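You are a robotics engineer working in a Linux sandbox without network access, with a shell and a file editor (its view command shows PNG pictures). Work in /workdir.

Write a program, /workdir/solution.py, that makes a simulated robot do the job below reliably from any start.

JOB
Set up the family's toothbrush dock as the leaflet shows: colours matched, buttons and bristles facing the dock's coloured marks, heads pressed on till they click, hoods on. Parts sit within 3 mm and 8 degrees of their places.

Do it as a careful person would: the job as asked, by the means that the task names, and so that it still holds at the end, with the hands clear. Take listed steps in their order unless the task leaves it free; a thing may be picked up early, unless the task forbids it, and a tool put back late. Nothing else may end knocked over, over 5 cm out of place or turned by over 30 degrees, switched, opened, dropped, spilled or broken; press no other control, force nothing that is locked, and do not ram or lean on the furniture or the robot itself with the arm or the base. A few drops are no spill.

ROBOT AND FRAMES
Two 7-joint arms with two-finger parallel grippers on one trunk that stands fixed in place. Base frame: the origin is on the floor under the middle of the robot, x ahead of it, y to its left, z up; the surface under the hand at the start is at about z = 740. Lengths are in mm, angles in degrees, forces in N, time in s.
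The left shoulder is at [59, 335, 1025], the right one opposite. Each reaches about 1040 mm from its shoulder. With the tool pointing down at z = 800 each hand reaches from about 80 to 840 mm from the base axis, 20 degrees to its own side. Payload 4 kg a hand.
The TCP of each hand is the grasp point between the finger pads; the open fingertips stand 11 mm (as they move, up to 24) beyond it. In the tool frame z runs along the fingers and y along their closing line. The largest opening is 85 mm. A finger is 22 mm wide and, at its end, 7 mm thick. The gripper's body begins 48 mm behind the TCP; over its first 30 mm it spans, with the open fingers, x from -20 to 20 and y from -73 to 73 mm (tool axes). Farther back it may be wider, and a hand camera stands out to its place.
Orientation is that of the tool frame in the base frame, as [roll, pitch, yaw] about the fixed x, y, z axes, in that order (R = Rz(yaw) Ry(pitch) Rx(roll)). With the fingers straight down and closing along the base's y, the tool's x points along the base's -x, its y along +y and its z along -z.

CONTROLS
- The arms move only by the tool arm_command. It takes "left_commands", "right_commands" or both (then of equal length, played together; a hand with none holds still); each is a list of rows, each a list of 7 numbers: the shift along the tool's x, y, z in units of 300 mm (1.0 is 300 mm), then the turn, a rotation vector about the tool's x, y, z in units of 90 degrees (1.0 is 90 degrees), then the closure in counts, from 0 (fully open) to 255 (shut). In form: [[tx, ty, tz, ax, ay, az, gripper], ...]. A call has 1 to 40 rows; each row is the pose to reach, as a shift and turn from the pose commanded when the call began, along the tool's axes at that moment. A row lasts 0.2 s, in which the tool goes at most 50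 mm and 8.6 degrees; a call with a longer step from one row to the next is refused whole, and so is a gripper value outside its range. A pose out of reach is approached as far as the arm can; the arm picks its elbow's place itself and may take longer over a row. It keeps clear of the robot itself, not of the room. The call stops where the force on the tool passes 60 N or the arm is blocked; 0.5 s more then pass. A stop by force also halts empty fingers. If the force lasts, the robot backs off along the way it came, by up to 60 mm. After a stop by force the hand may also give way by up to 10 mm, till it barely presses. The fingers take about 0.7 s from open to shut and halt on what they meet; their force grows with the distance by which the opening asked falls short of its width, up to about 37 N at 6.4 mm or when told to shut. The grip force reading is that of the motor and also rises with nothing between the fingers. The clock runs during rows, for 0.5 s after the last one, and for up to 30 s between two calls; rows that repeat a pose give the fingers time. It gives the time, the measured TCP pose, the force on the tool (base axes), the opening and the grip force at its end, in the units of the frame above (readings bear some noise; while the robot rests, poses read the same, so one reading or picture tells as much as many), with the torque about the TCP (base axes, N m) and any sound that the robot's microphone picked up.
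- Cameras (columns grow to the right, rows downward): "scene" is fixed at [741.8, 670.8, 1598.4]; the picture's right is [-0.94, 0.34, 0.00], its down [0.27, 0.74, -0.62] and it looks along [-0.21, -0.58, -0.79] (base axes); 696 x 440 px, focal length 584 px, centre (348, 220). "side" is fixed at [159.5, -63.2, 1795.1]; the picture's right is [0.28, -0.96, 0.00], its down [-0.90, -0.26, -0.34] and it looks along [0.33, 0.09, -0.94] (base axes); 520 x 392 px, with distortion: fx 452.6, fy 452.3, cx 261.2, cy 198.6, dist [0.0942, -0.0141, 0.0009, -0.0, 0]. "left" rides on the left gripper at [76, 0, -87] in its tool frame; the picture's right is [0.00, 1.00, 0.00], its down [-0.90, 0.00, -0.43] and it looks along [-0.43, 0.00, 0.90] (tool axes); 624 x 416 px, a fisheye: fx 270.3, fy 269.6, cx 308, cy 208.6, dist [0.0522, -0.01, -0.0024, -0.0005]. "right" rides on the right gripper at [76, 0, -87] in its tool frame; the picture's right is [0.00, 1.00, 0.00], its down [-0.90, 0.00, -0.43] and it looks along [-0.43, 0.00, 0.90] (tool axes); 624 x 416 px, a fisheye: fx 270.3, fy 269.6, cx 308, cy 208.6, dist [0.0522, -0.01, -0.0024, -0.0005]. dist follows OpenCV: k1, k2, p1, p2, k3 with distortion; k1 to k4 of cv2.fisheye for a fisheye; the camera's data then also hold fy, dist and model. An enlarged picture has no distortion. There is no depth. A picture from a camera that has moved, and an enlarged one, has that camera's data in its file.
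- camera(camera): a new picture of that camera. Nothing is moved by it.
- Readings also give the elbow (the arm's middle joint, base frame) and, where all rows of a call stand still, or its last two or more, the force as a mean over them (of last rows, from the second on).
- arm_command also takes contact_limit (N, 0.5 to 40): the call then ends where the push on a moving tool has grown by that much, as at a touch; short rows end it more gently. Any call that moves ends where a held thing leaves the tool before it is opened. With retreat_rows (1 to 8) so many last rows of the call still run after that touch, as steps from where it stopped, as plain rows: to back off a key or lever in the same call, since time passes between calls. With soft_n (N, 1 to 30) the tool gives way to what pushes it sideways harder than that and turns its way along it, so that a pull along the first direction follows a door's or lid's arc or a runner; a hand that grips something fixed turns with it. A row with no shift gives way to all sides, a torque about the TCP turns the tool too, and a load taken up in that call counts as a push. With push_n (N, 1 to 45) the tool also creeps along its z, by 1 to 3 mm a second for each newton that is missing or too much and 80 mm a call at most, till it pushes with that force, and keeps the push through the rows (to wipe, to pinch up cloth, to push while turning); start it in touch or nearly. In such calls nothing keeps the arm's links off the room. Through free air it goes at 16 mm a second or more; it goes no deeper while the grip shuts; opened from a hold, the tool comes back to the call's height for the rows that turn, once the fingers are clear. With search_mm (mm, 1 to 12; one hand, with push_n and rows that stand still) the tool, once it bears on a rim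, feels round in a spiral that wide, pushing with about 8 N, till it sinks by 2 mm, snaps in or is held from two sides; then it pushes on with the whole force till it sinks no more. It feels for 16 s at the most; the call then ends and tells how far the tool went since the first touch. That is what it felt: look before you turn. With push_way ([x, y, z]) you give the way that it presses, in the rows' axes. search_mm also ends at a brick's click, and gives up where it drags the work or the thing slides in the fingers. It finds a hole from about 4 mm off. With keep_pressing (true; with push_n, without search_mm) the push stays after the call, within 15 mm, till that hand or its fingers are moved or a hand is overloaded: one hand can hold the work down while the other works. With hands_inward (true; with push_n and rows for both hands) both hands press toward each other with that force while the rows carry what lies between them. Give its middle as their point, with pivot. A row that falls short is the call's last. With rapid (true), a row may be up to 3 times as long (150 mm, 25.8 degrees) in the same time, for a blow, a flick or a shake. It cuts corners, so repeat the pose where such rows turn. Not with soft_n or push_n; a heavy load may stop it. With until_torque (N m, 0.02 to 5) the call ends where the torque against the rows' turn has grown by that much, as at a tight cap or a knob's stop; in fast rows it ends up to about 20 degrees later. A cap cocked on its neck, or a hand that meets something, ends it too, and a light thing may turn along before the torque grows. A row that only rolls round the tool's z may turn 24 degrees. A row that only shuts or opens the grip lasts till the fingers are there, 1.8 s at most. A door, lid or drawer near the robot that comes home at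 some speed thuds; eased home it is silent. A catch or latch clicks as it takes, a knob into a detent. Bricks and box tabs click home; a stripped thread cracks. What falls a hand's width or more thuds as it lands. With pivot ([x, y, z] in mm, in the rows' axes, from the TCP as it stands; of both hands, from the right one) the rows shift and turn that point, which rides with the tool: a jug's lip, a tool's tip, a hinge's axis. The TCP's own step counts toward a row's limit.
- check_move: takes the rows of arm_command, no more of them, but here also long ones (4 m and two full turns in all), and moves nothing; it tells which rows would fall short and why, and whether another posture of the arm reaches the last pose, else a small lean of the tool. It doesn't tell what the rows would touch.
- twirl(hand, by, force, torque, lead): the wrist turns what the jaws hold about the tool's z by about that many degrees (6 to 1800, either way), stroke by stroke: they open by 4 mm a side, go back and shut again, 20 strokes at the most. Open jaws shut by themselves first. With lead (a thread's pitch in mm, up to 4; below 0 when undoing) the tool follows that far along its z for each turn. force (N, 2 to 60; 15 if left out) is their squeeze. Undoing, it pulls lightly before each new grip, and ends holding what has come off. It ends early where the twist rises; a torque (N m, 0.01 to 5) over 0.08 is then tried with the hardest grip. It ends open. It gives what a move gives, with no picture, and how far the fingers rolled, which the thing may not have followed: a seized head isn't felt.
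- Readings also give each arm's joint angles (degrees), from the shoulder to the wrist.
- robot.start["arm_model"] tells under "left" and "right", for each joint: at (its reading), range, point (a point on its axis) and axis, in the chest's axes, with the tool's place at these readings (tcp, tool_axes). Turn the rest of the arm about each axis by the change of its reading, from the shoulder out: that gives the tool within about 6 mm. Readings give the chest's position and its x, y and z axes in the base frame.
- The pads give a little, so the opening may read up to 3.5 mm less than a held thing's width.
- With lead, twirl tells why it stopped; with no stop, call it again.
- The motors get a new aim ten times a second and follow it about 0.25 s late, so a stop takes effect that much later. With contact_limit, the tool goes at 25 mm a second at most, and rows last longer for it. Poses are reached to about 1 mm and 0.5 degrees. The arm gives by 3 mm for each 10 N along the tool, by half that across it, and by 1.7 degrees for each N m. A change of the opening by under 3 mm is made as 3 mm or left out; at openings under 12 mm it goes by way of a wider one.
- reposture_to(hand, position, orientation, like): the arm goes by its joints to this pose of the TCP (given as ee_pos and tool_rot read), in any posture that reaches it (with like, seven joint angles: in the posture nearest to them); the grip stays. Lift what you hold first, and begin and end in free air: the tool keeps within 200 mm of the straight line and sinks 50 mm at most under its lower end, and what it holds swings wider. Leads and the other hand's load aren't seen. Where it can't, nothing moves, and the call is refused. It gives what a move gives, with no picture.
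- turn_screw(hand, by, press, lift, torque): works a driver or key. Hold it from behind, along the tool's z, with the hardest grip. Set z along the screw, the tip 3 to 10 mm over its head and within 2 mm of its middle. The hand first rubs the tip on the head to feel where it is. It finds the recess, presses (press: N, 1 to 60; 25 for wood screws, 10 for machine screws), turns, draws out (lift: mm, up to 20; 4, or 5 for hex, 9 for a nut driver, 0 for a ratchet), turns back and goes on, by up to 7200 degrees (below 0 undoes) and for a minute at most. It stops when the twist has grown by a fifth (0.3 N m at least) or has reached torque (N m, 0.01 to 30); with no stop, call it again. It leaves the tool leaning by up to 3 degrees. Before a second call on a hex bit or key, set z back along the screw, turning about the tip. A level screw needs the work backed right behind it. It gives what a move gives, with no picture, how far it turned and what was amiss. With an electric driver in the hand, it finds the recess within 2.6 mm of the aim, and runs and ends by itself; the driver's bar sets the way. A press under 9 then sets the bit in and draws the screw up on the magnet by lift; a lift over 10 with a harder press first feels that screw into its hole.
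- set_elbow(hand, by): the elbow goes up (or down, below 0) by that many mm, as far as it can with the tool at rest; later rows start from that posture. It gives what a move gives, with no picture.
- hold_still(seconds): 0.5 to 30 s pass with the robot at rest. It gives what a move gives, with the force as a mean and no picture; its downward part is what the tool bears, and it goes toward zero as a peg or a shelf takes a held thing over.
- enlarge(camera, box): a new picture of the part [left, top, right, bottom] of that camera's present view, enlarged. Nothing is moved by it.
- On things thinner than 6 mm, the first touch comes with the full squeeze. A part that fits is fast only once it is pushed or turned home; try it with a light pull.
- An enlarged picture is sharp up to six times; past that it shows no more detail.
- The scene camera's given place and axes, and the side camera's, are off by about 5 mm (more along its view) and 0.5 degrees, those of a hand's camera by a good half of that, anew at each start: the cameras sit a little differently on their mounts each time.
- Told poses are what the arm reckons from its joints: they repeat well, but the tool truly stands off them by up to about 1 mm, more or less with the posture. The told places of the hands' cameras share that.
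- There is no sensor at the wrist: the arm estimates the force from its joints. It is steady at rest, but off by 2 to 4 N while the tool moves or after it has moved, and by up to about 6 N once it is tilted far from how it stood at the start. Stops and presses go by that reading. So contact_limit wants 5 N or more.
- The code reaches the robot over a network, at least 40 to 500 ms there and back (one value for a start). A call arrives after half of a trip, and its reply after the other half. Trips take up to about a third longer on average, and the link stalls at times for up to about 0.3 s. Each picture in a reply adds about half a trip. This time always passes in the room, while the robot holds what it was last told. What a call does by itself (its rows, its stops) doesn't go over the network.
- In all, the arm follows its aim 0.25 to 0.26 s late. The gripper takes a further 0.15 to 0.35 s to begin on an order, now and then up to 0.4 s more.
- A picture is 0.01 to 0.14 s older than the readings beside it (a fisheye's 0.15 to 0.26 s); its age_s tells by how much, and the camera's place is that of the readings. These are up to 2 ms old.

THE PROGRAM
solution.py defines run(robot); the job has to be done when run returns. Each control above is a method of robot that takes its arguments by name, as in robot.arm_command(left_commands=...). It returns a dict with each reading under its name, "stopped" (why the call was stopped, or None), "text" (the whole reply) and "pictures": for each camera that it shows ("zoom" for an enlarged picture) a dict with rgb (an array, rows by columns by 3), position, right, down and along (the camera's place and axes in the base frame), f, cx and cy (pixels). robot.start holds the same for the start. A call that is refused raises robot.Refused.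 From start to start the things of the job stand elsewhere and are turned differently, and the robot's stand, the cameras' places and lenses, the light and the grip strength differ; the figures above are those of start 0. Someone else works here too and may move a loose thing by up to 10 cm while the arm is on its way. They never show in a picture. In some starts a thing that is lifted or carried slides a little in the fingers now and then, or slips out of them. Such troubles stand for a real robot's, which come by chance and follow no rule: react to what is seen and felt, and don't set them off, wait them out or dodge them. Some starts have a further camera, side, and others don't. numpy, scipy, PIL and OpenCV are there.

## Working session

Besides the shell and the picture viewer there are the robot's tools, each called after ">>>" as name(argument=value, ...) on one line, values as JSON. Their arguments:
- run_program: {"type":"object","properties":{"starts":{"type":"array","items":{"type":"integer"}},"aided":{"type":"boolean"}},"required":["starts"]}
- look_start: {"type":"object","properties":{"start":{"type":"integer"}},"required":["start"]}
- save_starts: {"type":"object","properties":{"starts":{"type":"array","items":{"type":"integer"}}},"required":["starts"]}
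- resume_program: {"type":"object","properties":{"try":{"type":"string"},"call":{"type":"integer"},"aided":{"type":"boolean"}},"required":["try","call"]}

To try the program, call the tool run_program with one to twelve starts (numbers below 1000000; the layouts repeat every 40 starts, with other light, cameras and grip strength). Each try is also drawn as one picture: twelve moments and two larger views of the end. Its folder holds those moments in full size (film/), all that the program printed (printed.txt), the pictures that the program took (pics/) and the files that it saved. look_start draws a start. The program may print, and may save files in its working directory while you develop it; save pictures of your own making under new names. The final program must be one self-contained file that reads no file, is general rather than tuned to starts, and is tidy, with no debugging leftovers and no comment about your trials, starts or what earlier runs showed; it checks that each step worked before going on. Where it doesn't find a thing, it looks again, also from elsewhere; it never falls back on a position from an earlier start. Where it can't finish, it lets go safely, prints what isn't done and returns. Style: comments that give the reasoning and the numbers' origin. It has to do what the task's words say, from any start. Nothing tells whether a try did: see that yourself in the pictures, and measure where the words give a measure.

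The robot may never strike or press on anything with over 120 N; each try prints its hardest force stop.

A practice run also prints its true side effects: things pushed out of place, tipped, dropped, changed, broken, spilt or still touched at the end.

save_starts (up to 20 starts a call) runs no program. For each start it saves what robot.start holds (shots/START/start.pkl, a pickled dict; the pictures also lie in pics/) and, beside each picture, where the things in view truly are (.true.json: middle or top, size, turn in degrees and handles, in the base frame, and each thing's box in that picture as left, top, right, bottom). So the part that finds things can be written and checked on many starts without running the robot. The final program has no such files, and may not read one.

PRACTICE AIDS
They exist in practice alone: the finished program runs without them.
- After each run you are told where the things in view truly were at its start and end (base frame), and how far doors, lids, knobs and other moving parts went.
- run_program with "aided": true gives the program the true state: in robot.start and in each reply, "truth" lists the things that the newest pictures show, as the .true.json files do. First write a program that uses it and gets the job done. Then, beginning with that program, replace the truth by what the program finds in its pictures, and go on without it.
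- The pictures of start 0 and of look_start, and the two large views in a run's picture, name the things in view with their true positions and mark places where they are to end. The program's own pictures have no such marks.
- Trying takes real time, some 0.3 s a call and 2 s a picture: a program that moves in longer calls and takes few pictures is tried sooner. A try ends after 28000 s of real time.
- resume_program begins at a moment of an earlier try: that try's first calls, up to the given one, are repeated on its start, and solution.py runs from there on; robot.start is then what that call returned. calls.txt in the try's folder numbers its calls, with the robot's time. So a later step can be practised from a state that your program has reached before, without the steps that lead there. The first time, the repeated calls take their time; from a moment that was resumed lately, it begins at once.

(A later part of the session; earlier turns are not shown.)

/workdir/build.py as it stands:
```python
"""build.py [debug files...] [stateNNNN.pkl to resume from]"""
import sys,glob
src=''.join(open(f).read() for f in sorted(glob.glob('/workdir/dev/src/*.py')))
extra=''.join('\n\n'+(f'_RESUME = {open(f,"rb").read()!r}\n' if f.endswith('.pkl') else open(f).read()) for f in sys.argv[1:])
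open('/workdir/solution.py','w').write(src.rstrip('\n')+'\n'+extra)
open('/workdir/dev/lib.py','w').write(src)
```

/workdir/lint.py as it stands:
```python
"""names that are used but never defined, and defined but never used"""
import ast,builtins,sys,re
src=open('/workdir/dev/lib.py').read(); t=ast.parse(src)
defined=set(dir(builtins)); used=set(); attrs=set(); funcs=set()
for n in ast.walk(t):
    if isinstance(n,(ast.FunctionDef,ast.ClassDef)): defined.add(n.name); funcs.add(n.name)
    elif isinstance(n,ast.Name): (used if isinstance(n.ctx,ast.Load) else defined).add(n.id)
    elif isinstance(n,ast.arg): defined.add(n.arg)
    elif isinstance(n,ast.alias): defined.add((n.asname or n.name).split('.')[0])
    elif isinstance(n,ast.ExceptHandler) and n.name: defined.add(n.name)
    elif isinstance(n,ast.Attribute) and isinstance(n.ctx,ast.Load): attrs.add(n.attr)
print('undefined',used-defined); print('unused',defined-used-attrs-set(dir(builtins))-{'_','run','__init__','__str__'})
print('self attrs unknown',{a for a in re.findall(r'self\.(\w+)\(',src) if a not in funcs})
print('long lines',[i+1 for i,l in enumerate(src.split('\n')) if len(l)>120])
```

>>> resume_program(try="045_start687", call=416, aided=true)

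```text
start 687: the program ran to its end; ended at 933 s after 24 calls; force stops 0; side effects: none; picture: runs/056_start687/film.png
truly, at the start (base frame, mm): toothbrush dock middle [794.0, -66.0, 757.0], turned -106.0 degrees; rinsing beaker middle [655.0, -57.0, 780.0], turned -161.0 degrees; teal toothbrush handle middle [817.0, 194.0, 825.0], turned -40.0 degrees; teal collar ring middle [598.0, 52.0, 744.0], turned 134.0 degrees; bristle hood middle [780.0, -270.0, 754.0], turned -146.0 degrees; pink toothbrush handle middle [606.0, 315.0, 825.0], turned -127.0 degrees; pink collar ring middle [692.0, 269.0, 744.0], turned 133.0 degrees; bristle hood middle [680.0, 114.0, 754.0], turned -156.0 degrees; yellow toothbrush handle middle [674.0, 164.0, 825.0], turned -70.0 degrees; yellow collar ring middle [729.0, 340.0, 744.0], turned 65.0 degrees; bristle hood middle [589.0, -376.0, 754.0], turned -70.0 degrees; red toothbrush handle middle [516.0, 136.0, 825.0], turned -87.0 degrees; red collar ring middle [574.0, -198.0, 744.0], turned 26.0 degrees; bristle hood middle [567.0, 156.0, 754.0], turned 152.0 degrees; toothbrush head middle [657.0, -310.0, 793.0], turned -94.0 degrees; toothbrush head middle [653.0, -360.0, 793.0], turned -94.0 degrees
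truly, at the end (base frame, mm): toothbrush dock middle [794.0, -66.0, 757.0], turned -106.0 degrees; rinsing beaker middle [761.0, -179.0, 802.0], turned -162.0 degrees; teal toothbrush handle middle [831.0, 65.0, 833.0], turned -105.0 degrees; teal collar ring middle [831.0, 65.0, 893.0], turned -167.0 degrees; bristle hood middle [780.0, -270.0, 754.0], turned -146.0 degrees; pink toothbrush handle middle [815.0, 6.0, 833.0], turned -105.0 degrees; pink collar ring middle [815.0, 6.0, 893.0], turned 57.0 degrees; bristle hood middle [680.0, 114.0, 754.0], turned -156.0 degrees; yellow toothbrush handle middle [798.0, -52.0, 834.0], turned -106.0 degrees; yellow collar ring middle [798.0, -51.0, 893.0], turned -12.0 degrees; bristle hood middle [589.0, -376.0, 754.0], turned -70.0 degrees; red toothbrush handle middle [782.0, -109.0, 834.0], turned -105.0 degrees; red collar ring middle [782.0, -109.0, 893.0], turned 85.0 degrees; bristle hood middle [567.0, 156.0, 754.0], turned 152.0 degrees; toothbrush head middle [657.0, -310.0, 793.0], turned -94.0 degrees; toothbrush head middle [653.0, -360.0, 793.0], turned -94.0 degrees
True
False
```

```bash
cd /workdir && cut -c1-190 runs/056_start687/log.txt | sed 's/ J\[[^]]*\]//'
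```

```text
        truth dock [794 -66 757] y-106 t0; rinsing beaker [ 761 -179  802] y-162 t0; teal handle [831  64 834] y-105 t1; bristle hood [ 780 -270  754] y-146 t0; pink handle [815   6 833] y-1
      #1 l _HOOK (824.2 64.5 982.5 az-15 t38) e[-0.1  0.3  0.1] w12.0 F[-1.3 -0.3  3. ]
      #2 l press (825.2 63.9 982.3 az-15 t39) e[ 1.  -0.4  5.9] w12.0 F[-1.9 -0.3  8.3]
      #3 l press (824.5 64.7 982.3 az-15 t39) e[ 1.3 -0.2 11.9] w12.0 F[-1.1 -0.4 13. ]
      #4 l press (825.1 63.9 982.4 az-15 t39) e[ 2.2 -0.8 18. ] w12.0 F[-2.  -0.4 17.7]
      #5 l press (824.9 63.7 982.3 az-15 t39) e[ 2.9 -1.6 23.9] w12.0 F[-2.8  0.  22.4]
        truth head [829  64 935] y-105 t1
      #6 l press (823.9 65.1 977.4 az-15 t38) e[ 2.6 -1.  19. ] w12.0 F[-0.8 -0.9 18.1] HEARD snap
      #7 l press (823.8 64.8 977.5 az-15 t38) e[-0.1 -0.3  0.1] w12.0 F[-1.7 -1.9  2.1]
      #8 l press (824.1 64.7 977.5 az-15 t38) e[ 0.2 -0.3  6.1] w12.0 F[-2.4 -1.2  7.6]
      #9 l press (824.1 64.6 977.5 az-15 t39) e[ 0.5 -0.5 12.1] w12.0 F[-3.  -1.4 12.7]
      #10 l press (824.2 64.2 977.4 az-15 t39) e[ 0.9 -1.1 18. ] w12.0 F[-2.8 -0.9 16.9]
      #11 l press (824.7 64.4 977.3 az-15 t39) e[ 1.8 -1.5 23.9] w12.0 F[-3.  -0.4 21.6]
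      #12 l press (824.4 63.9 977.3 az-15 t38) e[ 2.4 -2.4 23.9] w12.0 F[-2.2 -2.1 21.8]
      #13 l press (824.4 65.3 977.1 az-15 t38) e[ 3.  -1.9 23.7] w12.0 F[-1.2 -1.4 22.8]
      #14 l press (823.2 65.5 975.5 az-14 t38) e[ 2.4 -1.2 22.1] w12.0 F[-2.4 -0.9 21.1]
        truth teal handle [830  65 837] y-105 t1; head [827  66 938] y-104 t0
      #15 l press (821.4 66.3 953.5 az-15 t36) e[0.  0.3 0.1] w11.6 F[-2.3 -1.8 -1.5]
      #16 l grip (821.6 66.4 952.5 az-15 t36) e w21.2 F[-2.4 -1.   0.2]
      #17 l let_go (821.7 65.9 1003.7 az-15 t36) e[ 0.2 -0.3 -0.7] w21.2 F[-0.9 -0.8  0.1]
CHECK head -135.0 call 17
      #19 l look_from (661.4 46.8 1059.0 az-15 t30) e[ 0.3  0.9 -0.1] w85.2 F[-0.1 -2.4  0.5]
        truth teal ring [831  65 893] y-167 t0
    fit1 see_on_seat (831.5 64.8 749.9 y59.2 l0.0)>(831.5 64.6 750.3 y58.0 l0.3) s=0.90 e=104
    fit2 see_on_seat (831.0 64.6 899.3 y-105.8 l0.0)>(830.8 64.7 899.1 y-104.5 l0.5) s=0.87 e=93
    fit3 see_on_seat (830.8 64.8 900.3 y-105.8 l0.0)>(830.6 64.7 899.6 y-104.4 l0.4) s=0.89 e=97
   off -0.2 (-1.8 -0.9 0.1 y1.3 l0.0)
      #21 l park (399.9 479.9 1030.6 az-0 t0) e[-0.1 -0.1  0.6] w85.2 F[-0.9 -1.1  0.5]
      elbow left
END calls 22 real 78
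```

```bash
cd /workdir; ls runs | tr '\n' ' '
```

```text
002_start0 003_start6 004_start0 005_start0 006_start0 007_start0 008_start0 009_start0 010_start0 010_start10 010_start13 010_start17 010_start2 010_start5 010_start6 010_start7 011_start0 012_start0 013_start0 013_start1 014_start0 014_start1 015_start2 015_start3 016_start2 016_start3 017_start4 017_start5 018_start4 019_start4 020_start4 021_start4 022_start4 023_start10 023_start11 023_start6 023_start7 023_start8 023_start9 024_start11 024_start12 024_start13 024_start6 025_start14 025_start15 025_start16 025_start17 025_start18 025_start19 026_start19 027_start19 027_start46 027_start47 027_start49 027_start51 027_start53 028_start53 029_start42 029_start46 029_start49 029_start53 030_start20 030_start21 030_start22 030_start23 030_start24 030_start25 031_start40 031_start43 031_start45 031_start48 031_start50 031_start62 031_start63 031_start64 032_start41 032_start44 032_start50 032_start52 032_start55 032_start57 033_start26 033_start27 033_start28 033_start29 033_start30 033_start31 033_start32 034_start30 035_start30 036_start30 037_start30 038_start44 039_start44 040_start44 041_start44 042_start30 043_start30 044_start33 044_start34 044_start35 044_start36 044_start37 044_start38 044_start39 045_start1015 045_start441 045_start523 045_start605 045_start687 045_start769 045_start851 045_start933 046_start687 047_start687 048_start687 049_start687 050_start687 051_start687 052_start687 053_start687 054_start687 055_start687 056_start687 
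```

```bash
cd /workdir && python3 build.py && python3 lint.py && cp solution.py bak/solution_057.py && rm -rf bak/src_057 && cp -r dev/src bak/src_057 && md5sum solution.py
diff bak/solution_044.py solution.py
```

```text
undefined set()
unused set()
self attrs unknown set()
long lines []
b9c39b10896b43c16a48898ccdefdb1e  solution.py
904c904
<         start, unloaded = self.pose, self.force[2]
---
>         start, unloaded, peak = self.pose, self.force[2], 0.0
906,908c906,908
<             missing = force - (self.force[2] - unloaded)
<             drift = self.pose[:3, 3] - start[:3, 3]
<             if missing < 0 or drift[2] < -16:  # nothing has further than that to go
---
>             push, drift = self.force[2] - unloaded, self.pose[:3, 3] - start[:3, 3]
>             peak = max(peak, push)
>             if peak >= force or drift[2] < -16:  # nothing has further than that to go
910,912c910,918
<             # The arm pushes with up to 3.3 N for each mm. It yields sideways too, which is steered out.
<             step = -drift * (1, 1, 0) - np.clip(missing / 3.3, 2, 6) * UP
<             reply = self.move([shifted(self.aim, step)], step=4, rest=1, contact_limit=28)
---
>             # The arm pushes with up to 3.3 N for each mm. It yields sideways and tips too, which is steered out.
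>             T = pose(self.aim[:3, 3] - drift * (1, 1, 0), start[:3, :3] @ self.pose[:3, :3].T @ self.aim[:3, :3])
>             path = [shifted(T, -np.clip((force - push) / 3.3, 2, 6) * UP)]
>             # Far out it is only 0.8 N for each mm, and a call can't end 30 mm short of its aim. There
>             # each harder push is let up again within its call.
>             if gap(path[0], self.pose)[0] > 28:
>                 peak = min(peak + 6, force)
>                 path = [between(self.pose, T, peak / max(push, 16))] * 2 + [T]
>             reply = self.move(path, step=4, rest=1, contact_limit=28)
2080a2087
>             spread = play, play, 1, 1, 1, 4
2084c2091
<             home, proud = (fit(part.shape, T, [view], (play, play, 1, 1, 1, 4), blockers) for T in guesses)
---
>             home, proud = (fit(part.shape, T, [view], spread, blockers) for T in guesses)
2085a2093,2095
>             if kind is HEADS and result.support < 0.7:  # it half fits with each tuft taken for the next
>                 result = likeliest(fit(part.shape, T, [view], spread, blockers)
>                                    for T in turned(result.pose, range(-30, 31, 6)))
2150,2156c2160,2170
<         """Pushes a head or a hood home with the shut fingertips, whose seam crosses its width."""
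<         top, cost = on_axis(part.pose, part.kind.height)[0], self.room.pose_costs(self.stack(part.socket))
<         ways = []
<         for arm, turn, tilt in itertools.product(self.arms, (90, 270), (-10, 0, 10, 20)):
<             axes = tool_axes(yaw_of(part.pose) + turn, tilt)
<             T = pose(top - fingertip_z(0) * axes[:, 2], axes)
<             ways.append((cost(arm, T, 0, 30) + (tilt / 12) ** 2, arm, T))
---
>         """Pushes a head or a hood home with the shut fingertips."""
>         ways, cost = [], self.room.pose_costs(self.stack(part.socket))
>         for arm, turn, tilt in itertools.product(self.arms, AZIMUTHS, TILTS):
>             # Steep fingers push with their ends, the seam across the head's width. Slanting ones
>             # would slide off, so they set their lower edge into the step between its back and its tufts.
>             slanting = abs(tilt) > 20
>             if slanting or turn % 180 == 90:
>                 axes = tool_axes(yaw_of(part.pose) + turn, tilt)
>                 top = apply(part.pose, (0, -3.5 * (slanting and part.kind is HEADS), part.kind.height))
>                 T = pose(top - axes @ (-11 * np.sign(tilt) * slanting, 0, fingertip_z(0)), axes)
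>                 ways.append((cost(arm, T, 0, 30) + (tilt / 12) ** 2, arm, T))
2160c2174
<         if not arm.feel([shifted(T, -4 * UP)]).get("heard"):
---
>         if not arm.feel([shifted(T, -6 * UP)]).get("heard"):
```

>>> run_program(starts=[2007,2046,2093,2139,2196,2230,2241,2304,2331,2388,2416,2462])

```text
start 2007: the program ran to its end; ended at 2056 s after 841 calls; force stops 0; side effects: none; picture: runs/057_start2007/film.png
truly, at the start (base frame, mm): toothbrush dock middle [794.0, -66.0, 757.0], turned -106.0 degrees; rinsing beaker middle [655.0, -57.0, 780.0], turned -161.0 degrees; teal toothbrush handle middle [817.0, 194.0, 825.0], turned -40.0 degrees; teal collar ring middle [598.0, 52.0, 744.0], turned 134.0 degrees; bristle hood middle [780.0, -270.0, 754.0], turned -146.0 degrees; pink toothbrush handle middle [606.0, 315.0, 825.0], turned -127.0 degrees; pink collar ring middle [692.0, 269.0, 744.0], turned 133.0 degrees; bristle hood middle [680.0, 114.0, 754.0], turned -156.0 degrees; yellow toothbrush handle middle [674.0, 164.0, 825.0], turned -70.0 degrees; yellow collar ring middle [729.0, 340.0, 744.0], turned 65.0 degrees; bristle hood middle [589.0, -376.0, 754.0], turned -70.0 degrees; red toothbrush handle middle [516.0, 136.0, 825.0], turned -87.0 degrees; red collar ring middle [574.0, -198.0, 744.0], turned 26.0 degrees; bristle hood middle [567.0, 156.0, 754.0], turned 152.0 degrees; toothbrush head middle [657.0, -310.0, 793.0], turned -94.0 degrees; toothbrush head middle [653.0, -360.0, 793.0], turned -94.0 degrees
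truly, at the end (base frame, mm): toothbrush dock middle [794.0, -66.0, 757.0], turned -106.0 degrees; rinsing beaker middle [761.0, -179.0, 802.0], turned -161.0 degrees; teal toothbrush handle middle [830.0, 64.0, 833.0], turned -106.0 degrees; teal collar ring middle [831.0, 64.0, 893.0], turned -168.0 degrees; bristle hood middle [777.0, -108.0, 961.0], turned -105.0 degrees; pink toothbrush handle middle [814.0, 7.0, 833.0], turned -106.0 degrees; pink collar ring middle [814.0, 7.0, 893.0], turned 172.0 degrees; bristle hood middle [809.0, 8.0, 961.0], turned -106.0 degrees; yellow toothbrush handle middle [798.0, -51.0, 833.0], turned -105.0 degrees; yellow collar ring middle [798.0, -51.0, 893.0], turned 5.0 degrees; bristle hood middle [794.0, -50.0, 961.0], turned 75.0 degrees; red toothbrush handle middle [782.0, -109.0, 833.0], turned -106.0 degrees; red collar ring middle [782.0, -108.0, 893.0], turned 85.0 degrees; bristle hood middle [826.0, 65.0, 961.0], turned 73.0 degrees; toothbrush head middle [779.0, -108.0, 935.0], turned -104.0 degrees; toothbrush head middle [796.0, -50.0, 935.0], turned -105.0 degrees
Setback: the pink handle slipped out of the fingers.
Setback: the pink collar ring slipped out of the fingers.
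Setback: the hood isn't where it was.
Setback: the hood slipped out of the fingers.
The dock is set up.

start 2046: the program ran to its end; ended at 1440 s after 663 calls; force stops 0; side effects: none; picture: runs/057_start2046/film.png
truly, at the start (base frame, mm): toothbrush dock middle [881.0, 131.0, 757.0], turned -12.0 degrees; rinsing beaker middle [638.0, -4.0, 780.0], turned 167.0 degrees; teal toothbrush handle middle [760.0, 392.0, 825.0], turned -90.0 degrees; teal collar ring middle [654.0, 297.0, 744.0], turned 104.0 degrees; bristle hood middle [524.0, 154.0, 754.0], turned -127.0 degrees; pink toothbrush handle middle [640.0, 525.0, 825.0], turned -156.0 degrees; pink collar ring middle [467.0, 286.0, 744.0], turned 162.0 degrees; bristle hood middle [528.0, -15.0, 754.0], turned -113.0 degrees; yellow toothbrush handle middle [648.0, 352.0, 825.0], turned -6.0 degrees; yellow collar ring middle [612.0, 449.0, 744.0], turned 93.0 degrees; bristle hood middle [512.0, 207.0, 754.0], turned 37.0 degrees; red toothbrush handle middle [480.0, 371.0, 825.0], turned -138.0 degrees; red collar ring middle [696.0, 282.0, 744.0], turned -144.0 degrees; bristle hood middle [636.0, -255.0, 754.0], turned -28.0 degrees; toothbrush head middle [539.0, -107.0, 793.0], turned -93.0 degrees; toothbrush head middle [536.0, -157.0, 793.0], turned -93.0 degrees
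truly, at the end (base frame, mm): toothbrush dock middle [881.0, 131.0, 757.0], turned -12.0 degrees; rinsing beaker middle [997.0, 106.0, 802.0], turned -115.0 degrees; teal toothbrush handle middle [749.0, 160.0, 833.0], turned -12.0 degrees; teal collar ring middle [749.0, 160.0, 893.0], turned 29.0 degrees; bristle hood middle [866.0, 130.0, 961.0], turned 167.0 degrees; pink toothbrush handle middle [808.0, 147.0, 833.0], turned -12.0 degrees; pink collar ring middle [808.0, 147.0, 893.0], turned 74.0 degrees; bristle hood middle [924.0, 118.0, 961.0], turned -12.0 degrees; yellow toothbrush handle middle [866.0, 134.0, 833.0], turned -12.0 degrees; yellow collar ring middle [866.0, 135.0, 893.0], turned 140.0 degrees; bristle hood middle [807.0, 142.0, 961.0], turned -11.0 degrees; red toothbrush handle middle [925.0, 122.0, 833.0], turned -13.0 degrees; red collar ring middle [925.0, 122.0, 893.0], turned -110.0 degrees; bristle hood middle [749.0, 155.0, 961.0], turned -10.0 degrees; toothbrush head middle [749.0, 157.0, 935.0], turned -11.0 degrees; toothbrush head middle [807.0, 144.0, 935.0], turned -11.0 degrees
The dock is set up.

start 2093: the program ran to its end; ended at 1250 s after 656 calls; force stops 0; side effects: none; picture: runs/057_start2093/film.png
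truly, at the start (base frame, mm): toothbrush dock middle [781.0, 73.0, 757.0], turned 7.0 degrees; rinsing beaker middle [723.0, -360.0, 780.0], turned -116.0 degrees; teal toothbrush handle middle [740.0, 372.0, 825.0], turned -72.0 degrees; teal collar ring middle [410.0, 346.0, 744.0], turned 15.0 degrees; bristle hood middle [724.0, -124.0, 754.0], turned -103.0 degrees; pink toothbrush handle middle [473.0, 328.0, 825.0], turned -124.0 degrees; pink collar ring middle [639.0, -65.0, 744.0], turned 8.0 degrees; bristle hood middle [498.0, -35.0, 754.0], turned 156.0 degrees; yellow toothbrush handle middle [725.0, 246.0, 825.0], turned -52.0 degrees; yellow collar ring middle [519.0, 190.0, 744.0], turned -34.0 degrees; bristle hood middle [641.0, -106.0, 754.0], turned -70.0 degrees; red toothbrush handle middle [610.0, 339.0, 825.0], turned -87.0 degrees; red collar ring middle [563.0, 210.0, 744.0], turned 36.0 degrees; bristle hood middle [527.0, 5.0, 754.0], turned -173.0 degrees; toothbrush head middle [463.0, -194.0, 793.0], turned -102.0 degrees; toothbrush head middle [453.0, -242.0, 793.0], turned -102.0 degrees
truly, at the end (base frame, mm): toothbrush dock middle [781.0, 73.0, 757.0], turned 7.0 degrees; rinsing beaker middle [898.0, 87.0, 802.0], turned -19.0 degrees; teal toothbrush handle middle [647.0, 58.0, 833.0], turned 7.0 degrees; teal collar ring middle [647.0, 59.0, 893.0], turned -113.0 degrees; bristle hood middle [825.0, 74.0, 961.0], turned -174.0 degrees; pink toothbrush handle middle [706.0, 65.0, 833.0], turned 7.0 degrees; pink collar ring middle [706.0, 65.0, 893.0], turned 45.0 degrees; bristle hood middle [707.0, 60.0, 961.0], turned -173.0 degrees; yellow toothbrush handle middle [766.0, 72.0, 833.0], turned 7.0 degrees; yellow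 collar ring middle [766.0, 71.0, 893.0], turned -117.0 degrees; bristle hood middle [767.0, 67.0, 961.0], turned -172.0 degrees; red toothbrush handle middle [825.0, 79.0, 833.0], turned 7.0 degrees; red collar ring middle [825.0, 80.0, 893.0], turned 87.0 degrees; bristle hood middle [647.0, 53.0, 961.0], turned -174.0 degrees; toothbrush head middle [825.0, 76.0, 935.0], turned 5.0 degrees; toothbrush head middle [766.0, 69.0, 935.0], turned 8.0 degrees
The dock is set up.

start 2139: the program ran to its end; ended at 1672 s after 727 calls; force stops 0; side effects: none; picture: runs/057_start2139/film.png
truly, at the start (base frame, mm): toothbrush dock middle [805.0, 35.0, 757.0], turned -176.0 degrees; rinsing beaker middle [667.0, -112.0, 780.0], turned -32.0 degrees; teal toothbrush handle middle [676.0, 416.0, 825.0], turned -56.0 degrees; teal collar ring middle [636.0, -278.0, 744.0], turned -4.0 degrees; bristle hood middle [587.0, -319.0, 754.0], turned -14.0 degrees; pink toothbrush handle middle [475.0, 313.0, 825.0], turned -155.0 degrees; pink collar ring middle [581.0, 30.0, 744.0], turned -19.0 degrees; bristle hood middle [512.0, -127.0, 754.0], turned -142.0 degrees; yellow toothbrush handle middle [591.0, 170.0, 825.0], turned -27.0 degrees; yellow collar ring middle [700.0, 290.0, 744.0], turned -79.0 degrees; bristle hood middle [591.0, -248.0, 754.0], turned 162.0 degrees; red toothbrush handle middle [716.0, 161.0, 825.0], turned -67.0 degrees; red collar ring middle [474.0, 246.0, 744.0], turned -30.0 degrees; bristle hood middle [814.0, -232.0, 754.0], turned 144.0 degrees; toothbrush head middle [753.0, -216.0, 793.0], turned -104.0 degrees; toothbrush head middle [742.0, -265.0, 793.0], turned -104.0 degrees
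truly, at the end (base frame, mm): toothbrush dock middle [805.0, 35.0, 757.0], turned -176.0 degrees; rinsing beaker middle [687.0, 27.0, 802.0], turned -72.0 degrees; teal toothbrush handle middle [940.0, 44.0, 833.0], turned -175.0 degrees; teal collar ring middle [940.0, 44.0, 893.0], turned 19.0 degrees; bristle hood middle [759.0, 37.0, 961.0], turned -175.0 degrees; pink toothbrush handle middle [880.0, 41.0, 833.0], turned -176.0 degrees; pink collar ring middle [880.0, 40.0, 893.0], turned 45.0 degrees; bristle hood middle [879.0, 45.0, 961.0], turned 5.0 degrees; yellow toothbrush handle middle [820.0, 36.0, 833.0], turned -175.0 degrees; yellow collar ring middle [820.0, 36.0, 893.0], turned -151.0 degrees; bristle hood middle [939.0, 48.0, 961.0], turned -177.0 degrees; red toothbrush handle middle [760.0, 33.0, 833.0], turned -176.0 degrees; red collar ring middle [760.0, 33.0, 893.0], turned 34.0 degrees; bristle hood middle [819.0, 41.0, 961.0], turned -174.0 degrees; toothbrush head middle [880.0, 43.0, 935.0], turned -176.0 degrees; toothbrush head middle [760.0, 35.0, 935.0], turned -176.0 degrees
Setback: the head has shifted too far in the fingers.
The dock is set up.

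start 2196: the program ran to its end; ended at 1277 s after 721 calls; force stops 0; side effects: none; picture: runs/057_start2196/film.png
truly, at the start (base frame, mm): toothbrush dock middle [786.0, 196.0, 757.0], turned -23.0 degrees; rinsing beaker middle [642.0, 16.0, 780.0], turned 55.0 degrees; teal toothbrush handle middle [685.0, 425.0, 825.0], turned -59.0 degrees; teal collar ring middle [551.0, 335.0, 744.0], turned -128.0 degrees; bristle hood middle [613.0, -96.0, 754.0], turned 98.0 degrees; pink toothbrush handle middle [564.0, 397.0, 825.0], turned -151.0 degrees; pink collar ring middle [541.0, -19.0, 744.0], turned 46.0 degrees; bristle hood middle [520.0, 52.0, 754.0], turned 68.0 degrees; yellow toothbrush handle middle [631.0, 358.0, 825.0], turned -68.0 degrees; yellow collar ring middle [477.0, -87.0, 744.0], turned 154.0 degrees; bristle hood middle [491.0, 130.0, 754.0], turned -166.0 degrees; red toothbrush handle middle [438.0, 251.0, 825.0], turned -73.0 degrees; red collar ring middle [720.0, 51.0, 744.0], turned 177.0 degrees; bristle hood middle [564.0, 91.0, 754.0], turned -163.0 degrees; toothbrush head middle [663.0, -214.0, 793.0], turned -97.0 degrees; toothbrush head middle [657.0, -263.0, 793.0], turned -97.0 degrees
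truly, at the end (base frame, mm): toothbrush dock middle [786.0, 196.0, 757.0], turned -23.0 degrees; rinsing beaker middle [894.0, 150.0, 802.0], turned 16.0 degrees; teal toothbrush handle middle [662.0, 249.0, 833.0], turned -23.0 degrees; teal collar ring middle [662.0, 249.0, 893.0], turned -151.0 degrees; bristle hood middle [825.0, 174.0, 961.0], turned 156.0 degrees; pink toothbrush handle middle [717.0, 225.0, 833.0], turned -23.0 degrees; pink collar ring middle [717.0, 225.0, 893.0], turned 37.0 degrees; bristle hood middle [771.0, 198.0, 961.0], turned 158.0 degrees; yellow toothbrush handle middle [772.0, 202.0, 833.0], turned -24.0 degrees; yellow collar ring middle [772.0, 202.0, 893.0], turned -80.0 degrees; bristle hood middle [660.0, 244.0, 961.0], turned 156.0 degrees; red toothbrush handle middle [827.0, 178.0, 833.0], turned -23.0 degrees; red collar ring middle [827.0, 178.0, 893.0], turned 139.0 degrees; bristle hood middle [715.0, 221.0, 961.0], turned 155.0 degrees; toothbrush head middle [661.0, 247.0, 935.0], turned -25.0 degrees; toothbrush head middle [771.0, 199.0, 935.0], turned -22.0 degrees
Setback: the head slipped out of the fingers.
The dock is set up.

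start 2230: the program ran to its end; ended at 1294 s after 672 calls; force stops 0; side effects: none; picture: runs/057_start2230/film.png
truly, at the start (base frame, mm): toothbrush dock middle [635.0, -18.0, 757.0], turned 98.0 degrees; rinsing beaker middle [675.0, -475.0, 780.0], turned 127.0 degrees; teal toothbrush handle middle [776.0, 268.0, 825.0], turned -99.0 degrees; teal collar ring middle [445.0, -132.0, 744.0], turned 120.0 degrees; bristle hood middle [643.0, -272.0, 754.0], turned 13.0 degrees; pink toothbrush handle middle [658.0, 279.0, 825.0], turned -106.0 degrees; pink collar ring middle [419.0, 40.0, 744.0], turned 43.0 degrees; bristle hood middle [399.0, -339.0, 754.0], turned 141.0 degrees; yellow toothbrush handle middle [627.0, 196.0, 825.0], turned -15.0 degrees; yellow collar ring middle [496.0, 312.0, 744.0], turned 178.0 degrees; bristle hood middle [476.0, -85.0, 754.0], turned 178.0 degrees; red toothbrush handle middle [513.0, 155.0, 825.0], turned -77.0 degrees; red collar ring middle [529.0, -217.0, 744.0], turned -141.0 degrees; bristle hood middle [553.0, -255.0, 754.0], turned -85.0 degrees; toothbrush head middle [476.0, -350.0, 793.0], turned -53.0 degrees; toothbrush head middle [506.0, -390.0, 793.0], turned -53.0 degrees
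truly, at the end (base frame, mm): toothbrush dock middle [635.0, -18.0, 757.0], turned 98.0 degrees; rinsing beaker middle [618.0, 99.0, 802.0], turned 105.0 degrees; teal toothbrush handle middle [653.0, -152.0, 833.0], turned 98.0 degrees; teal collar ring middle [653.0, -152.0, 893.0], turned -38.0 degrees; bristle hood middle [649.0, -93.0, 961.0], turned -81.0 degrees; pink toothbrush handle middle [645.0, -93.0, 833.0], turned 98.0 degrees; pink collar ring middle [645.0, -93.0, 893.0], turned -83.0 degrees; bristle hood middle [642.0, -32.0, 961.0], turned -83.0 degrees; yellow toothbrush handle middle [637.0, -33.0, 833.0], turned 98.0 degrees; yellow collar ring middle [637.0, -33.0, 893.0], turned 52.0 degrees; bristle hood middle [633.0, 27.0, 961.0], turned -82.0 degrees; red toothbrush handle middle [629.0, 26.0, 833.0], turned 98.0 degrees; red collar ring middle [629.0, 26.0, 893.0], turned -42.0 degrees; bristle hood middle [657.0, -151.0, 961.0], turned -83.0 degrees; toothbrush head middle [656.0, -152.0, 935.0], turned 98.0 degrees; toothbrush head middle [648.0, -93.0, 935.0], turned 98.0 degrees
Setback: the hood isn't where it was.
The dock is set up.

start 2241: the program ran to its end; ended at 1424 s after 666 calls; force stops 0; side effects: none; picture: runs/057_start2241/film.png
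truly, at the start (base frame, mm): toothbrush dock middle [636.0, -258.0, 757.0], turned 82.0 degrees; rinsing beaker middle [465.0, -502.0, 780.0], turned -174.0 degrees; teal toothbrush handle middle [684.0, 327.0, 825.0], turned -52.0 degrees; teal collar ring middle [467.0, 129.0, 744.0], turned -80.0 degrees; bristle hood middle [591.0, 73.0, 754.0], turned -60.0 degrees; pink toothbrush handle middle [426.0, 325.0, 825.0], turned -136.0 degrees; pink collar ring middle [342.0, -101.0, 744.0], turned 64.0 degrees; bristle hood middle [533.0, 117.0, 754.0], turned -8.0 degrees; yellow toothbrush handle middle [683.0, 133.0, 825.0], turned -6.0 degrees; yellow collar ring middle [601.0, -2.0, 744.0], turned 16.0 degrees; bristle hood middle [552.0, 6.0, 754.0], turned -96.0 degrees; red toothbrush handle middle [459.0, 260.0, 825.0], turned -80.0 degrees; red collar ring middle [529.0, -130.0, 744.0], turned -154.0 degrees; bristle hood middle [415.0, -155.0, 754.0], turned 63.0 degrees; toothbrush head middle [504.0, -274.0, 793.0], turned -98.0 degrees; toothbrush head middle [497.0, -324.0, 793.0], turned -98.0 degrees
truly, at the end (base frame, mm): toothbrush dock middle [636.0, -258.0, 757.0], turned 82.0 degrees; rinsing beaker middle [652.0, -141.0, 802.0], turned 88.0 degrees; teal toothbrush handle middle [616.0, -392.0, 833.0], turned 82.0 degrees; teal collar ring middle [617.0, -392.0, 893.0], turned 2.0 degrees; bristle hood middle [628.0, -333.0, 962.0], turned -97.0 degrees; pink toothbrush handle middle [625.0, -332.0, 833.0], turned 81.0 degrees; pink collar ring middle [625.0, -332.0, 893.0], turned -169.0 degrees; bristle hood middle [647.0, -214.0, 961.0], turned -99.0 degrees; yellow toothbrush handle middle [633.0, -273.0, 833.0], turned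 82.0 degrees; yellow collar ring middle [633.0, -272.0, 893.0], turned 95.0 degrees; bristle hood middle [638.0, -274.0, 962.0], turned -100.0 degrees; red toothbrush handle middle [643.0, -213.0, 833.0], turned 82.0 degrees; red collar ring middle [643.0, -213.0, 893.0], turned 46.0 degrees; bristle hood middle [622.0, -392.0, 961.0], turned 82.0 degrees; toothbrush head middle [627.0, -332.0, 936.0], turned 83.0 degrees; toothbrush head middle [619.0, -392.0, 935.0], turned 82.0 degrees
The dock is set up.

start 2304: the program did not end by itself; ended at 109 s after 47 calls; force stops 0; side effects: none; picture: runs/057_start2304/film.png
truly, at the start (base frame, mm): toothbrush dock middle [562.0, 146.0, 757.0], turned -113.0 degrees; rinsing beaker middle [581.0, -179.0, 780.0], turned 64.0 degrees; teal toothbrush handle middle [527.0, 479.0, 825.0], turned -31.0 degrees; teal collar ring middle [382.0, 116.0, 744.0], turned 115.0 degrees; bristle hood middle [385.0, 246.0, 754.0], turned -67.0 degrees; pink toothbrush handle middle [474.0, 489.0, 825.0], turned -101.0 degrees; pink collar ring middle [399.0, 304.0, 744.0], turned -121.0 degrees; bristle hood middle [421.0, 77.0, 754.0], turned 7.0 degrees; yellow toothbrush handle middle [568.0, 400.0, 825.0], turned -6.0 degrees; yellow collar ring middle [580.0, 440.0, 744.0], turned 0.0 degrees; bristle hood middle [327.0, 59.0, 754.0], turned 66.0 degrees; red toothbrush handle middle [472.0, 383.0, 825.0], turned -119.0 degrees; red collar ring middle [621.0, 438.0, 744.0], turned 54.0 degrees; bristle hood middle [519.0, -342.0, 754.0], turned 36.0 degrees; toothbrush head middle [493.0, -108.0, 793.0], turned -116.0 degrees; toothbrush head middle [471.0, -153.0, 793.0], turned -116.0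 degrees
truly, at the end (base frame, mm): toothbrush dock middle [562.0, 146.0, 757.0], turned -113.0 degrees; rinsing beaker middle [581.0, -179.0, 780.0], turned 64.0 degrees; teal toothbrush handle middle [527.0, 479.0, 825.0], turned -31.0 degrees; teal collar ring middle [382.0, 116.0, 744.0], turned 115.0 degrees; bristle hood middle [385.0, 246.0, 754.0], turned -67.0 degrees; pink toothbrush handle middle [474.0, 489.0, 825.0], turned -101.0 degrees; pink collar ring middle [399.0, 304.0, 744.0], turned -121.0 degrees; bristle hood middle [421.0, 77.0, 754.0], turned 7.0 degrees; yellow toothbrush handle middle [568.0, 400.0, 825.0], turned -6.0 degrees; yellow collar ring middle [580.0, 440.0, 744.0], turned 0.0 degrees; bristle hood middle [327.0, 59.0, 754.0], turned 66.0 degrees; red toothbrush handle middle [472.0, 383.0, 825.0], turned -119.0 degrees; red collar ring middle [621.0, 438.0, 744.0], turned 54.0 degrees; bristle hood middle [519.0, -342.0, 754.0], turned 36.0 degrees; toothbrush head middle [493.0, -108.0, 793.0], turned -116.0 degrees; toothbrush head middle [471.0, -153.0, 793.0], turned -116.0 degrees

start 2331: the program ran to its end; ended at 1841 s after 766 calls; force stops 0; side effects: none; picture: runs/057_start2331/film.png
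truly, at the start (base frame, mm): toothbrush dock middle [742.0, 7.0, 757.0], turned 95.0 degrees; rinsing beaker middle [488.0, -225.0, 780.0], turned 125.0 degrees; teal toothbrush handle middle [671.0, 489.0, 825.0], turned -95.0 degrees; teal collar ring middle [538.0, 59.0, 744.0], turned 30.0 degrees; bristle hood middle [611.0, 214.0, 754.0], turned -35.0 degrees; pink toothbrush handle middle [473.0, 442.0, 825.0], turned -149.0 degrees; pink collar ring middle [620.0, 316.0, 744.0], turned -47.0 degrees; bristle hood middle [519.0, -3.0, 754.0], turned 31.0 degrees; yellow toothbrush handle middle [786.0, 365.0, 825.0], turned -79.0 degrees; yellow collar ring middle [533.0, 297.0, 744.0], turned -69.0 degrees; bristle hood middle [591.0, -13.0, 754.0], turned 140.0 degrees; red toothbrush handle middle [561.0, 378.0, 825.0], turned -65.0 degrees; red collar ring middle [496.0, 204.0, 744.0], turned -134.0 degrees; bristle hood middle [643.0, -18.0, 754.0], turned -40.0 degrees; toothbrush head middle [594.0, -157.0, 793.0], turned -80.0 degrees; toothbrush head middle [603.0, -206.0, 793.0], turned -80.0 degrees
truly, at the end (base frame, mm): toothbrush dock middle [742.0, 7.0, 757.0], turned 95.0 degrees; rinsing beaker middle [731.0, 125.0, 802.0], turned -155.0 degrees; teal toothbrush handle middle [754.0, -128.0, 833.0], turned 95.0 degrees; teal collar ring middle [754.0, -127.0, 893.0], turned -40.0 degrees; bristle hood middle [758.0, -127.0, 961.0], turned -85.0 degrees; pink toothbrush handle middle [749.0, -68.0, 833.0], turned 95.0 degrees; pink collar ring middle [749.0, -68.0, 893.0], turned 6.0 degrees; bristle hood middle [748.0, -7.0, 961.0], turned -85.0 degrees; yellow toothbrush handle middle [744.0, -8.0, 833.0], turned 95.0 degrees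; yellow collar ring middle [744.0, -8.0, 893.0], turned -154.0 degrees; bristle hood middle [753.0, -68.0, 961.0], turned 94.0 degrees; red toothbrush handle middle [739.0, 52.0, 833.0], turned 95.0 degrees; red collar ring middle [739.0, 53.0, 893.0], turned -65.0 degrees; bristle hood middle [743.0, 52.0, 961.0], turned -85.0 degrees; toothbrush head middle [756.0, -127.0, 935.0], turned 95.0 degrees; toothbrush head middle [741.0, 52.0, 935.0], turned 94.0 degrees
Setback: the pink collar ring isn't where it was.
The dock is set up.

start 2388: the program did not end by itself; ended at 142 s after 62 calls; force stops 0; side effects: none; picture: runs/057_start2388/film.png
truly, at the start (base frame, mm): toothbrush dock middle [640.0, 130.0, 757.0], turned 176.0 degrees; rinsing beaker middle [655.0, 18.0, 780.0], turned 73.0 degrees; teal toothbrush handle middle [765.0, 327.0, 825.0], turned -82.0 degrees; teal collar ring middle [817.0, 295.0, 744.0], turned 129.0 degrees; bristle hood middle [584.0, -3.0, 754.0], turned -155.0 degrees; pink toothbrush handle middle [540.0, 313.0, 825.0], turned -103.0 degrees; pink collar ring middle [460.0, -152.0, 744.0], turned 93.0 degrees; bristle hood middle [824.0, -50.0, 754.0], turned 76.0 degrees; yellow toothbrush handle middle [646.0, 264.0, 825.0], turned -65.0 degrees; yellow collar ring middle [637.0, 416.0, 744.0], turned 122.0 degrees; bristle hood middle [748.0, 46.0, 754.0], turned -131.0 degrees; red toothbrush handle middle [707.0, 356.0, 825.0], turned -114.0 degrees; red collar ring middle [497.0, -51.0, 744.0], turned -112.0 degrees; bristle hood middle [563.0, -131.0, 754.0], turned -113.0 degrees; toothbrush head middle [697.0, -84.0, 793.0], turned -95.0 degrees; toothbrush head middle [693.0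, -134.0, 793.0], turned -95.0 degrees
truly, at the end (base frame, mm): toothbrush dock middle [640.0, 130.0, 757.0], turned 176.0 degrees; rinsing beaker middle [655.0, 18.0, 780.0], turned 73.0 degrees; teal toothbrush handle middle [765.0, 327.0, 825.0], turned -82.0 degrees; teal collar ring middle [817.0, 295.0, 744.0], turned 129.0 degrees; bristle hood middle [584.0, -3.0, 754.0], turned -155.0 degrees; pink toothbrush handle middle [540.0, 313.0, 825.0], turned -103.0 degrees; pink collar ring middle [460.0, -152.0, 744.0], turned 93.0 degrees; bristle hood middle [824.0, -50.0, 754.0], turned 76.0 degrees; yellow toothbrush handle middle [646.0, 264.0, 825.0], turned -65.0 degrees; yellow collar ring middle [637.0, 416.0, 744.0], turned 122.0 degrees; bristle hood middle [748.0, 46.0, 754.0], turned -131.0 degrees; red toothbrush handle middle [707.0, 356.0, 825.0], turned -114.0 degrees; red collar ring middle [497.0, -51.0, 744.0], turned -112.0 degrees; bristle hood middle [563.0, -131.0, 754.0], turned -113.0 degrees; toothbrush head middle [697.0, -84.0, 793.0], turned -95.0 degrees; toothbrush head middle [693.0, -134.0, 793.0], turned -95.0 degrees

start 2416: the program ran to its end; ended at 1834 s after 945 calls; force stops 0; side effects: dock hood0 on the floor; picture: runs/057_start2416/film.png
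truly, at the start (base frame, mm): toothbrush dock middle [540.0, 102.0, 757.0], turned -89.0 degrees; rinsing beaker middle [642.0, 149.0, 780.0], turned 134.0 degrees; teal toothbrush handle middle [678.0, 483.0, 825.0], turned -54.0 degrees; teal collar ring middle [389.0, 210.0, 744.0], turned -157.0 degrees; bristle hood middle [380.0, 363.0, 754.0], turned -94.0 degrees; pink toothbrush handle middle [358.0, 457.0, 825.0], turned -139.0 degrees; pink collar ring middle [405.0, 87.0, 744.0], turned 72.0 degrees; bristle hood middle [373.0, 169.0, 754.0], turned -98.0 degrees; yellow toothbrush handle middle [535.0, 425.0, 825.0], turned -39.0 degrees; yellow collar ring middle [424.0, 172.0, 744.0], turned 82.0 degrees; bristle hood middle [424.0, 42.0, 754.0], turned -155.0 degrees; red toothbrush handle middle [478.0, 428.0, 825.0], turned -106.0 degrees; red collar ring middle [575.0, 307.0, 744.0], turned -111.0 degrees; bristle hood middle [387.0, -343.0, 754.0], turned -86.0 degrees; toothbrush head middle [428.0, -70.0, 793.0], turned -116.0 degrees; toothbrush head middle [407.0, -115.0, 793.0], turned -116.0 degrees
truly, at the end (base frame, mm): toothbrush dock middle [540.0, 102.0, 757.0], turned -89.0 degrees; rinsing beaker middle [542.0, -17.0, 802.0], turned 105.0 degrees; teal toothbrush handle middle [536.0, 237.0, 833.0], turned -88.0 degrees; teal collar ring middle [536.0, 237.0, 893.0], turned -139.0 degrees; bristle hood middle [-920.0, 255.0, 14.0], turned -42.0 degrees; pink toothbrush handle middle [538.0, 177.0, 833.0], turned -88.0 degrees; pink collar ring middle [538.0, 177.0, 893.0], turned -16.0 degrees; bristle hood middle [535.0, 116.0, 961.0], turned 94.0 degrees; yellow toothbrush handle middle [539.0, 117.0, 833.0], turned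 -87.0 degrees; yellow collar ring middle [539.0, 116.0, 893.0], turned 84.0 degrees; bristle hood middle [536.0, 57.0, 961.0], turned 93.0 degrees; red toothbrush handle middle [541.0, 56.0, 833.0], turned -88.0 degrees; red collar ring middle [541.0, 56.0, 893.0], turned 160.0 degrees; bristle hood middle [532.0, 236.0, 962.0], turned -88.0 degrees; toothbrush head middle [538.0, 56.0, 935.0], turned -87.0 degrees; toothbrush head middle [536.0, 116.0, 935.0], turned -87.0 degrees
Setback: the teal collar ring isn't where it was.
Setback: the hood slipped out of the fingers.
Setback: the hood is nowhere to be seen.
Setback: the hood is nowhere to be seen.
Setback: the hood is nowhere to be seen.
Setback: the hood is nowhere to be seen.
Setback: the hood is nowhere to be seen.
Setback: the hood is nowhere to be seen.
Setback: the hood is nowhere to be seen.
Setback: the hood is nowhere to be seen.
Setback: the hood is nowhere to be seen.
Not done: pink's hood.

start 2462: the program did not end by itself; ended at 88 s after 42 calls; force stops 0; side effects: none; picture: runs/057_start2462/film.png
truly, at the start (base frame, mm): toothbrush dock middle [622.0, 123.0, 757.0], turned 174.0 degrees; rinsing beaker middle [464.0, -85.0, 780.0], turned 165.0 degrees; teal toothbrush handle middle [597.0, 338.0, 825.0], turned -51.0 degrees; teal collar ring middle [511.0, 277.0, 744.0], turned 103.0 degrees; bristle hood middle [690.0, -184.0, 754.0], turned 93.0 degrees; pink toothbrush handle middle [663.0, 393.0, 825.0], turned -163.0 degrees; pink collar ring middle [787.0, -21.0, 744.0], turned -120.0 degrees; bristle hood middle [426.0, -213.0, 754.0], turned 172.0 degrees; yellow toothbrush handle middle [791.0, 273.0, 825.0], turned -19.0 degrees; yellow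 collar ring middle [824.0, 348.0, 744.0], turned 67.0 degrees; bristle hood middle [606.0, 10.0, 754.0], turned -149.0 degrees; red toothbrush handle middle [518.0, 360.0, 825.0], turned -71.0 degrees; red collar ring middle [666.0, 315.0, 744.0], turned 14.0 degrees; bristle hood middle [635.0, -47.0, 754.0], turned -63.0 degrees; toothbrush head middle [548.0, -146.0, 793.0], turned -83.0 degrees; toothbrush head middle [554.0, -196.0, 793.0], turned -83.0 degrees
truly, at the end (base frame, mm): toothbrush dock middle [622.0, 123.0, 757.0], turned 174.0 degrees; rinsing beaker middle [464.0, -85.0, 780.0], turned 165.0 degrees; teal toothbrush handle middle [597.0, 338.0, 825.0], turned -51.0 degrees; teal collar ring middle [511.0, 277.0, 744.0], turned 103.0 degrees; bristle hood middle [690.0, -184.0, 754.0], turned 93.0 degrees; pink toothbrush handle middle [663.0, 393.0, 825.0], turned -163.0 degrees; pink collar ring middle [787.0, -21.0, 744.0], turned -120.0 degrees; bristle hood middle [426.0, -213.0, 754.0], turned 172.0 degrees; yellow toothbrush handle middle [791.0, 273.0, 825.0], turned -19.0 degrees; yellow collar ring middle [824.0, 348.0, 744.0], turned 67.0 degrees; bristle hood middle [606.0, 10.0, 754.0], turned -149.0 degrees; red toothbrush handle middle [518.0, 360.0, 825.0], turned -71.0 degrees; red collar ring middle [666.0, 315.0, 744.0], turned 14.0 degrees; bristle hood middle [635.0, -47.0, 754.0], turned -63.0 degrees; toothbrush head middle [548.0, -146.0, 793.0], turned -83.0 degrees; toothbrush head middle [554.0, -196.0, 793.0], turned -83.0 degrees
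```

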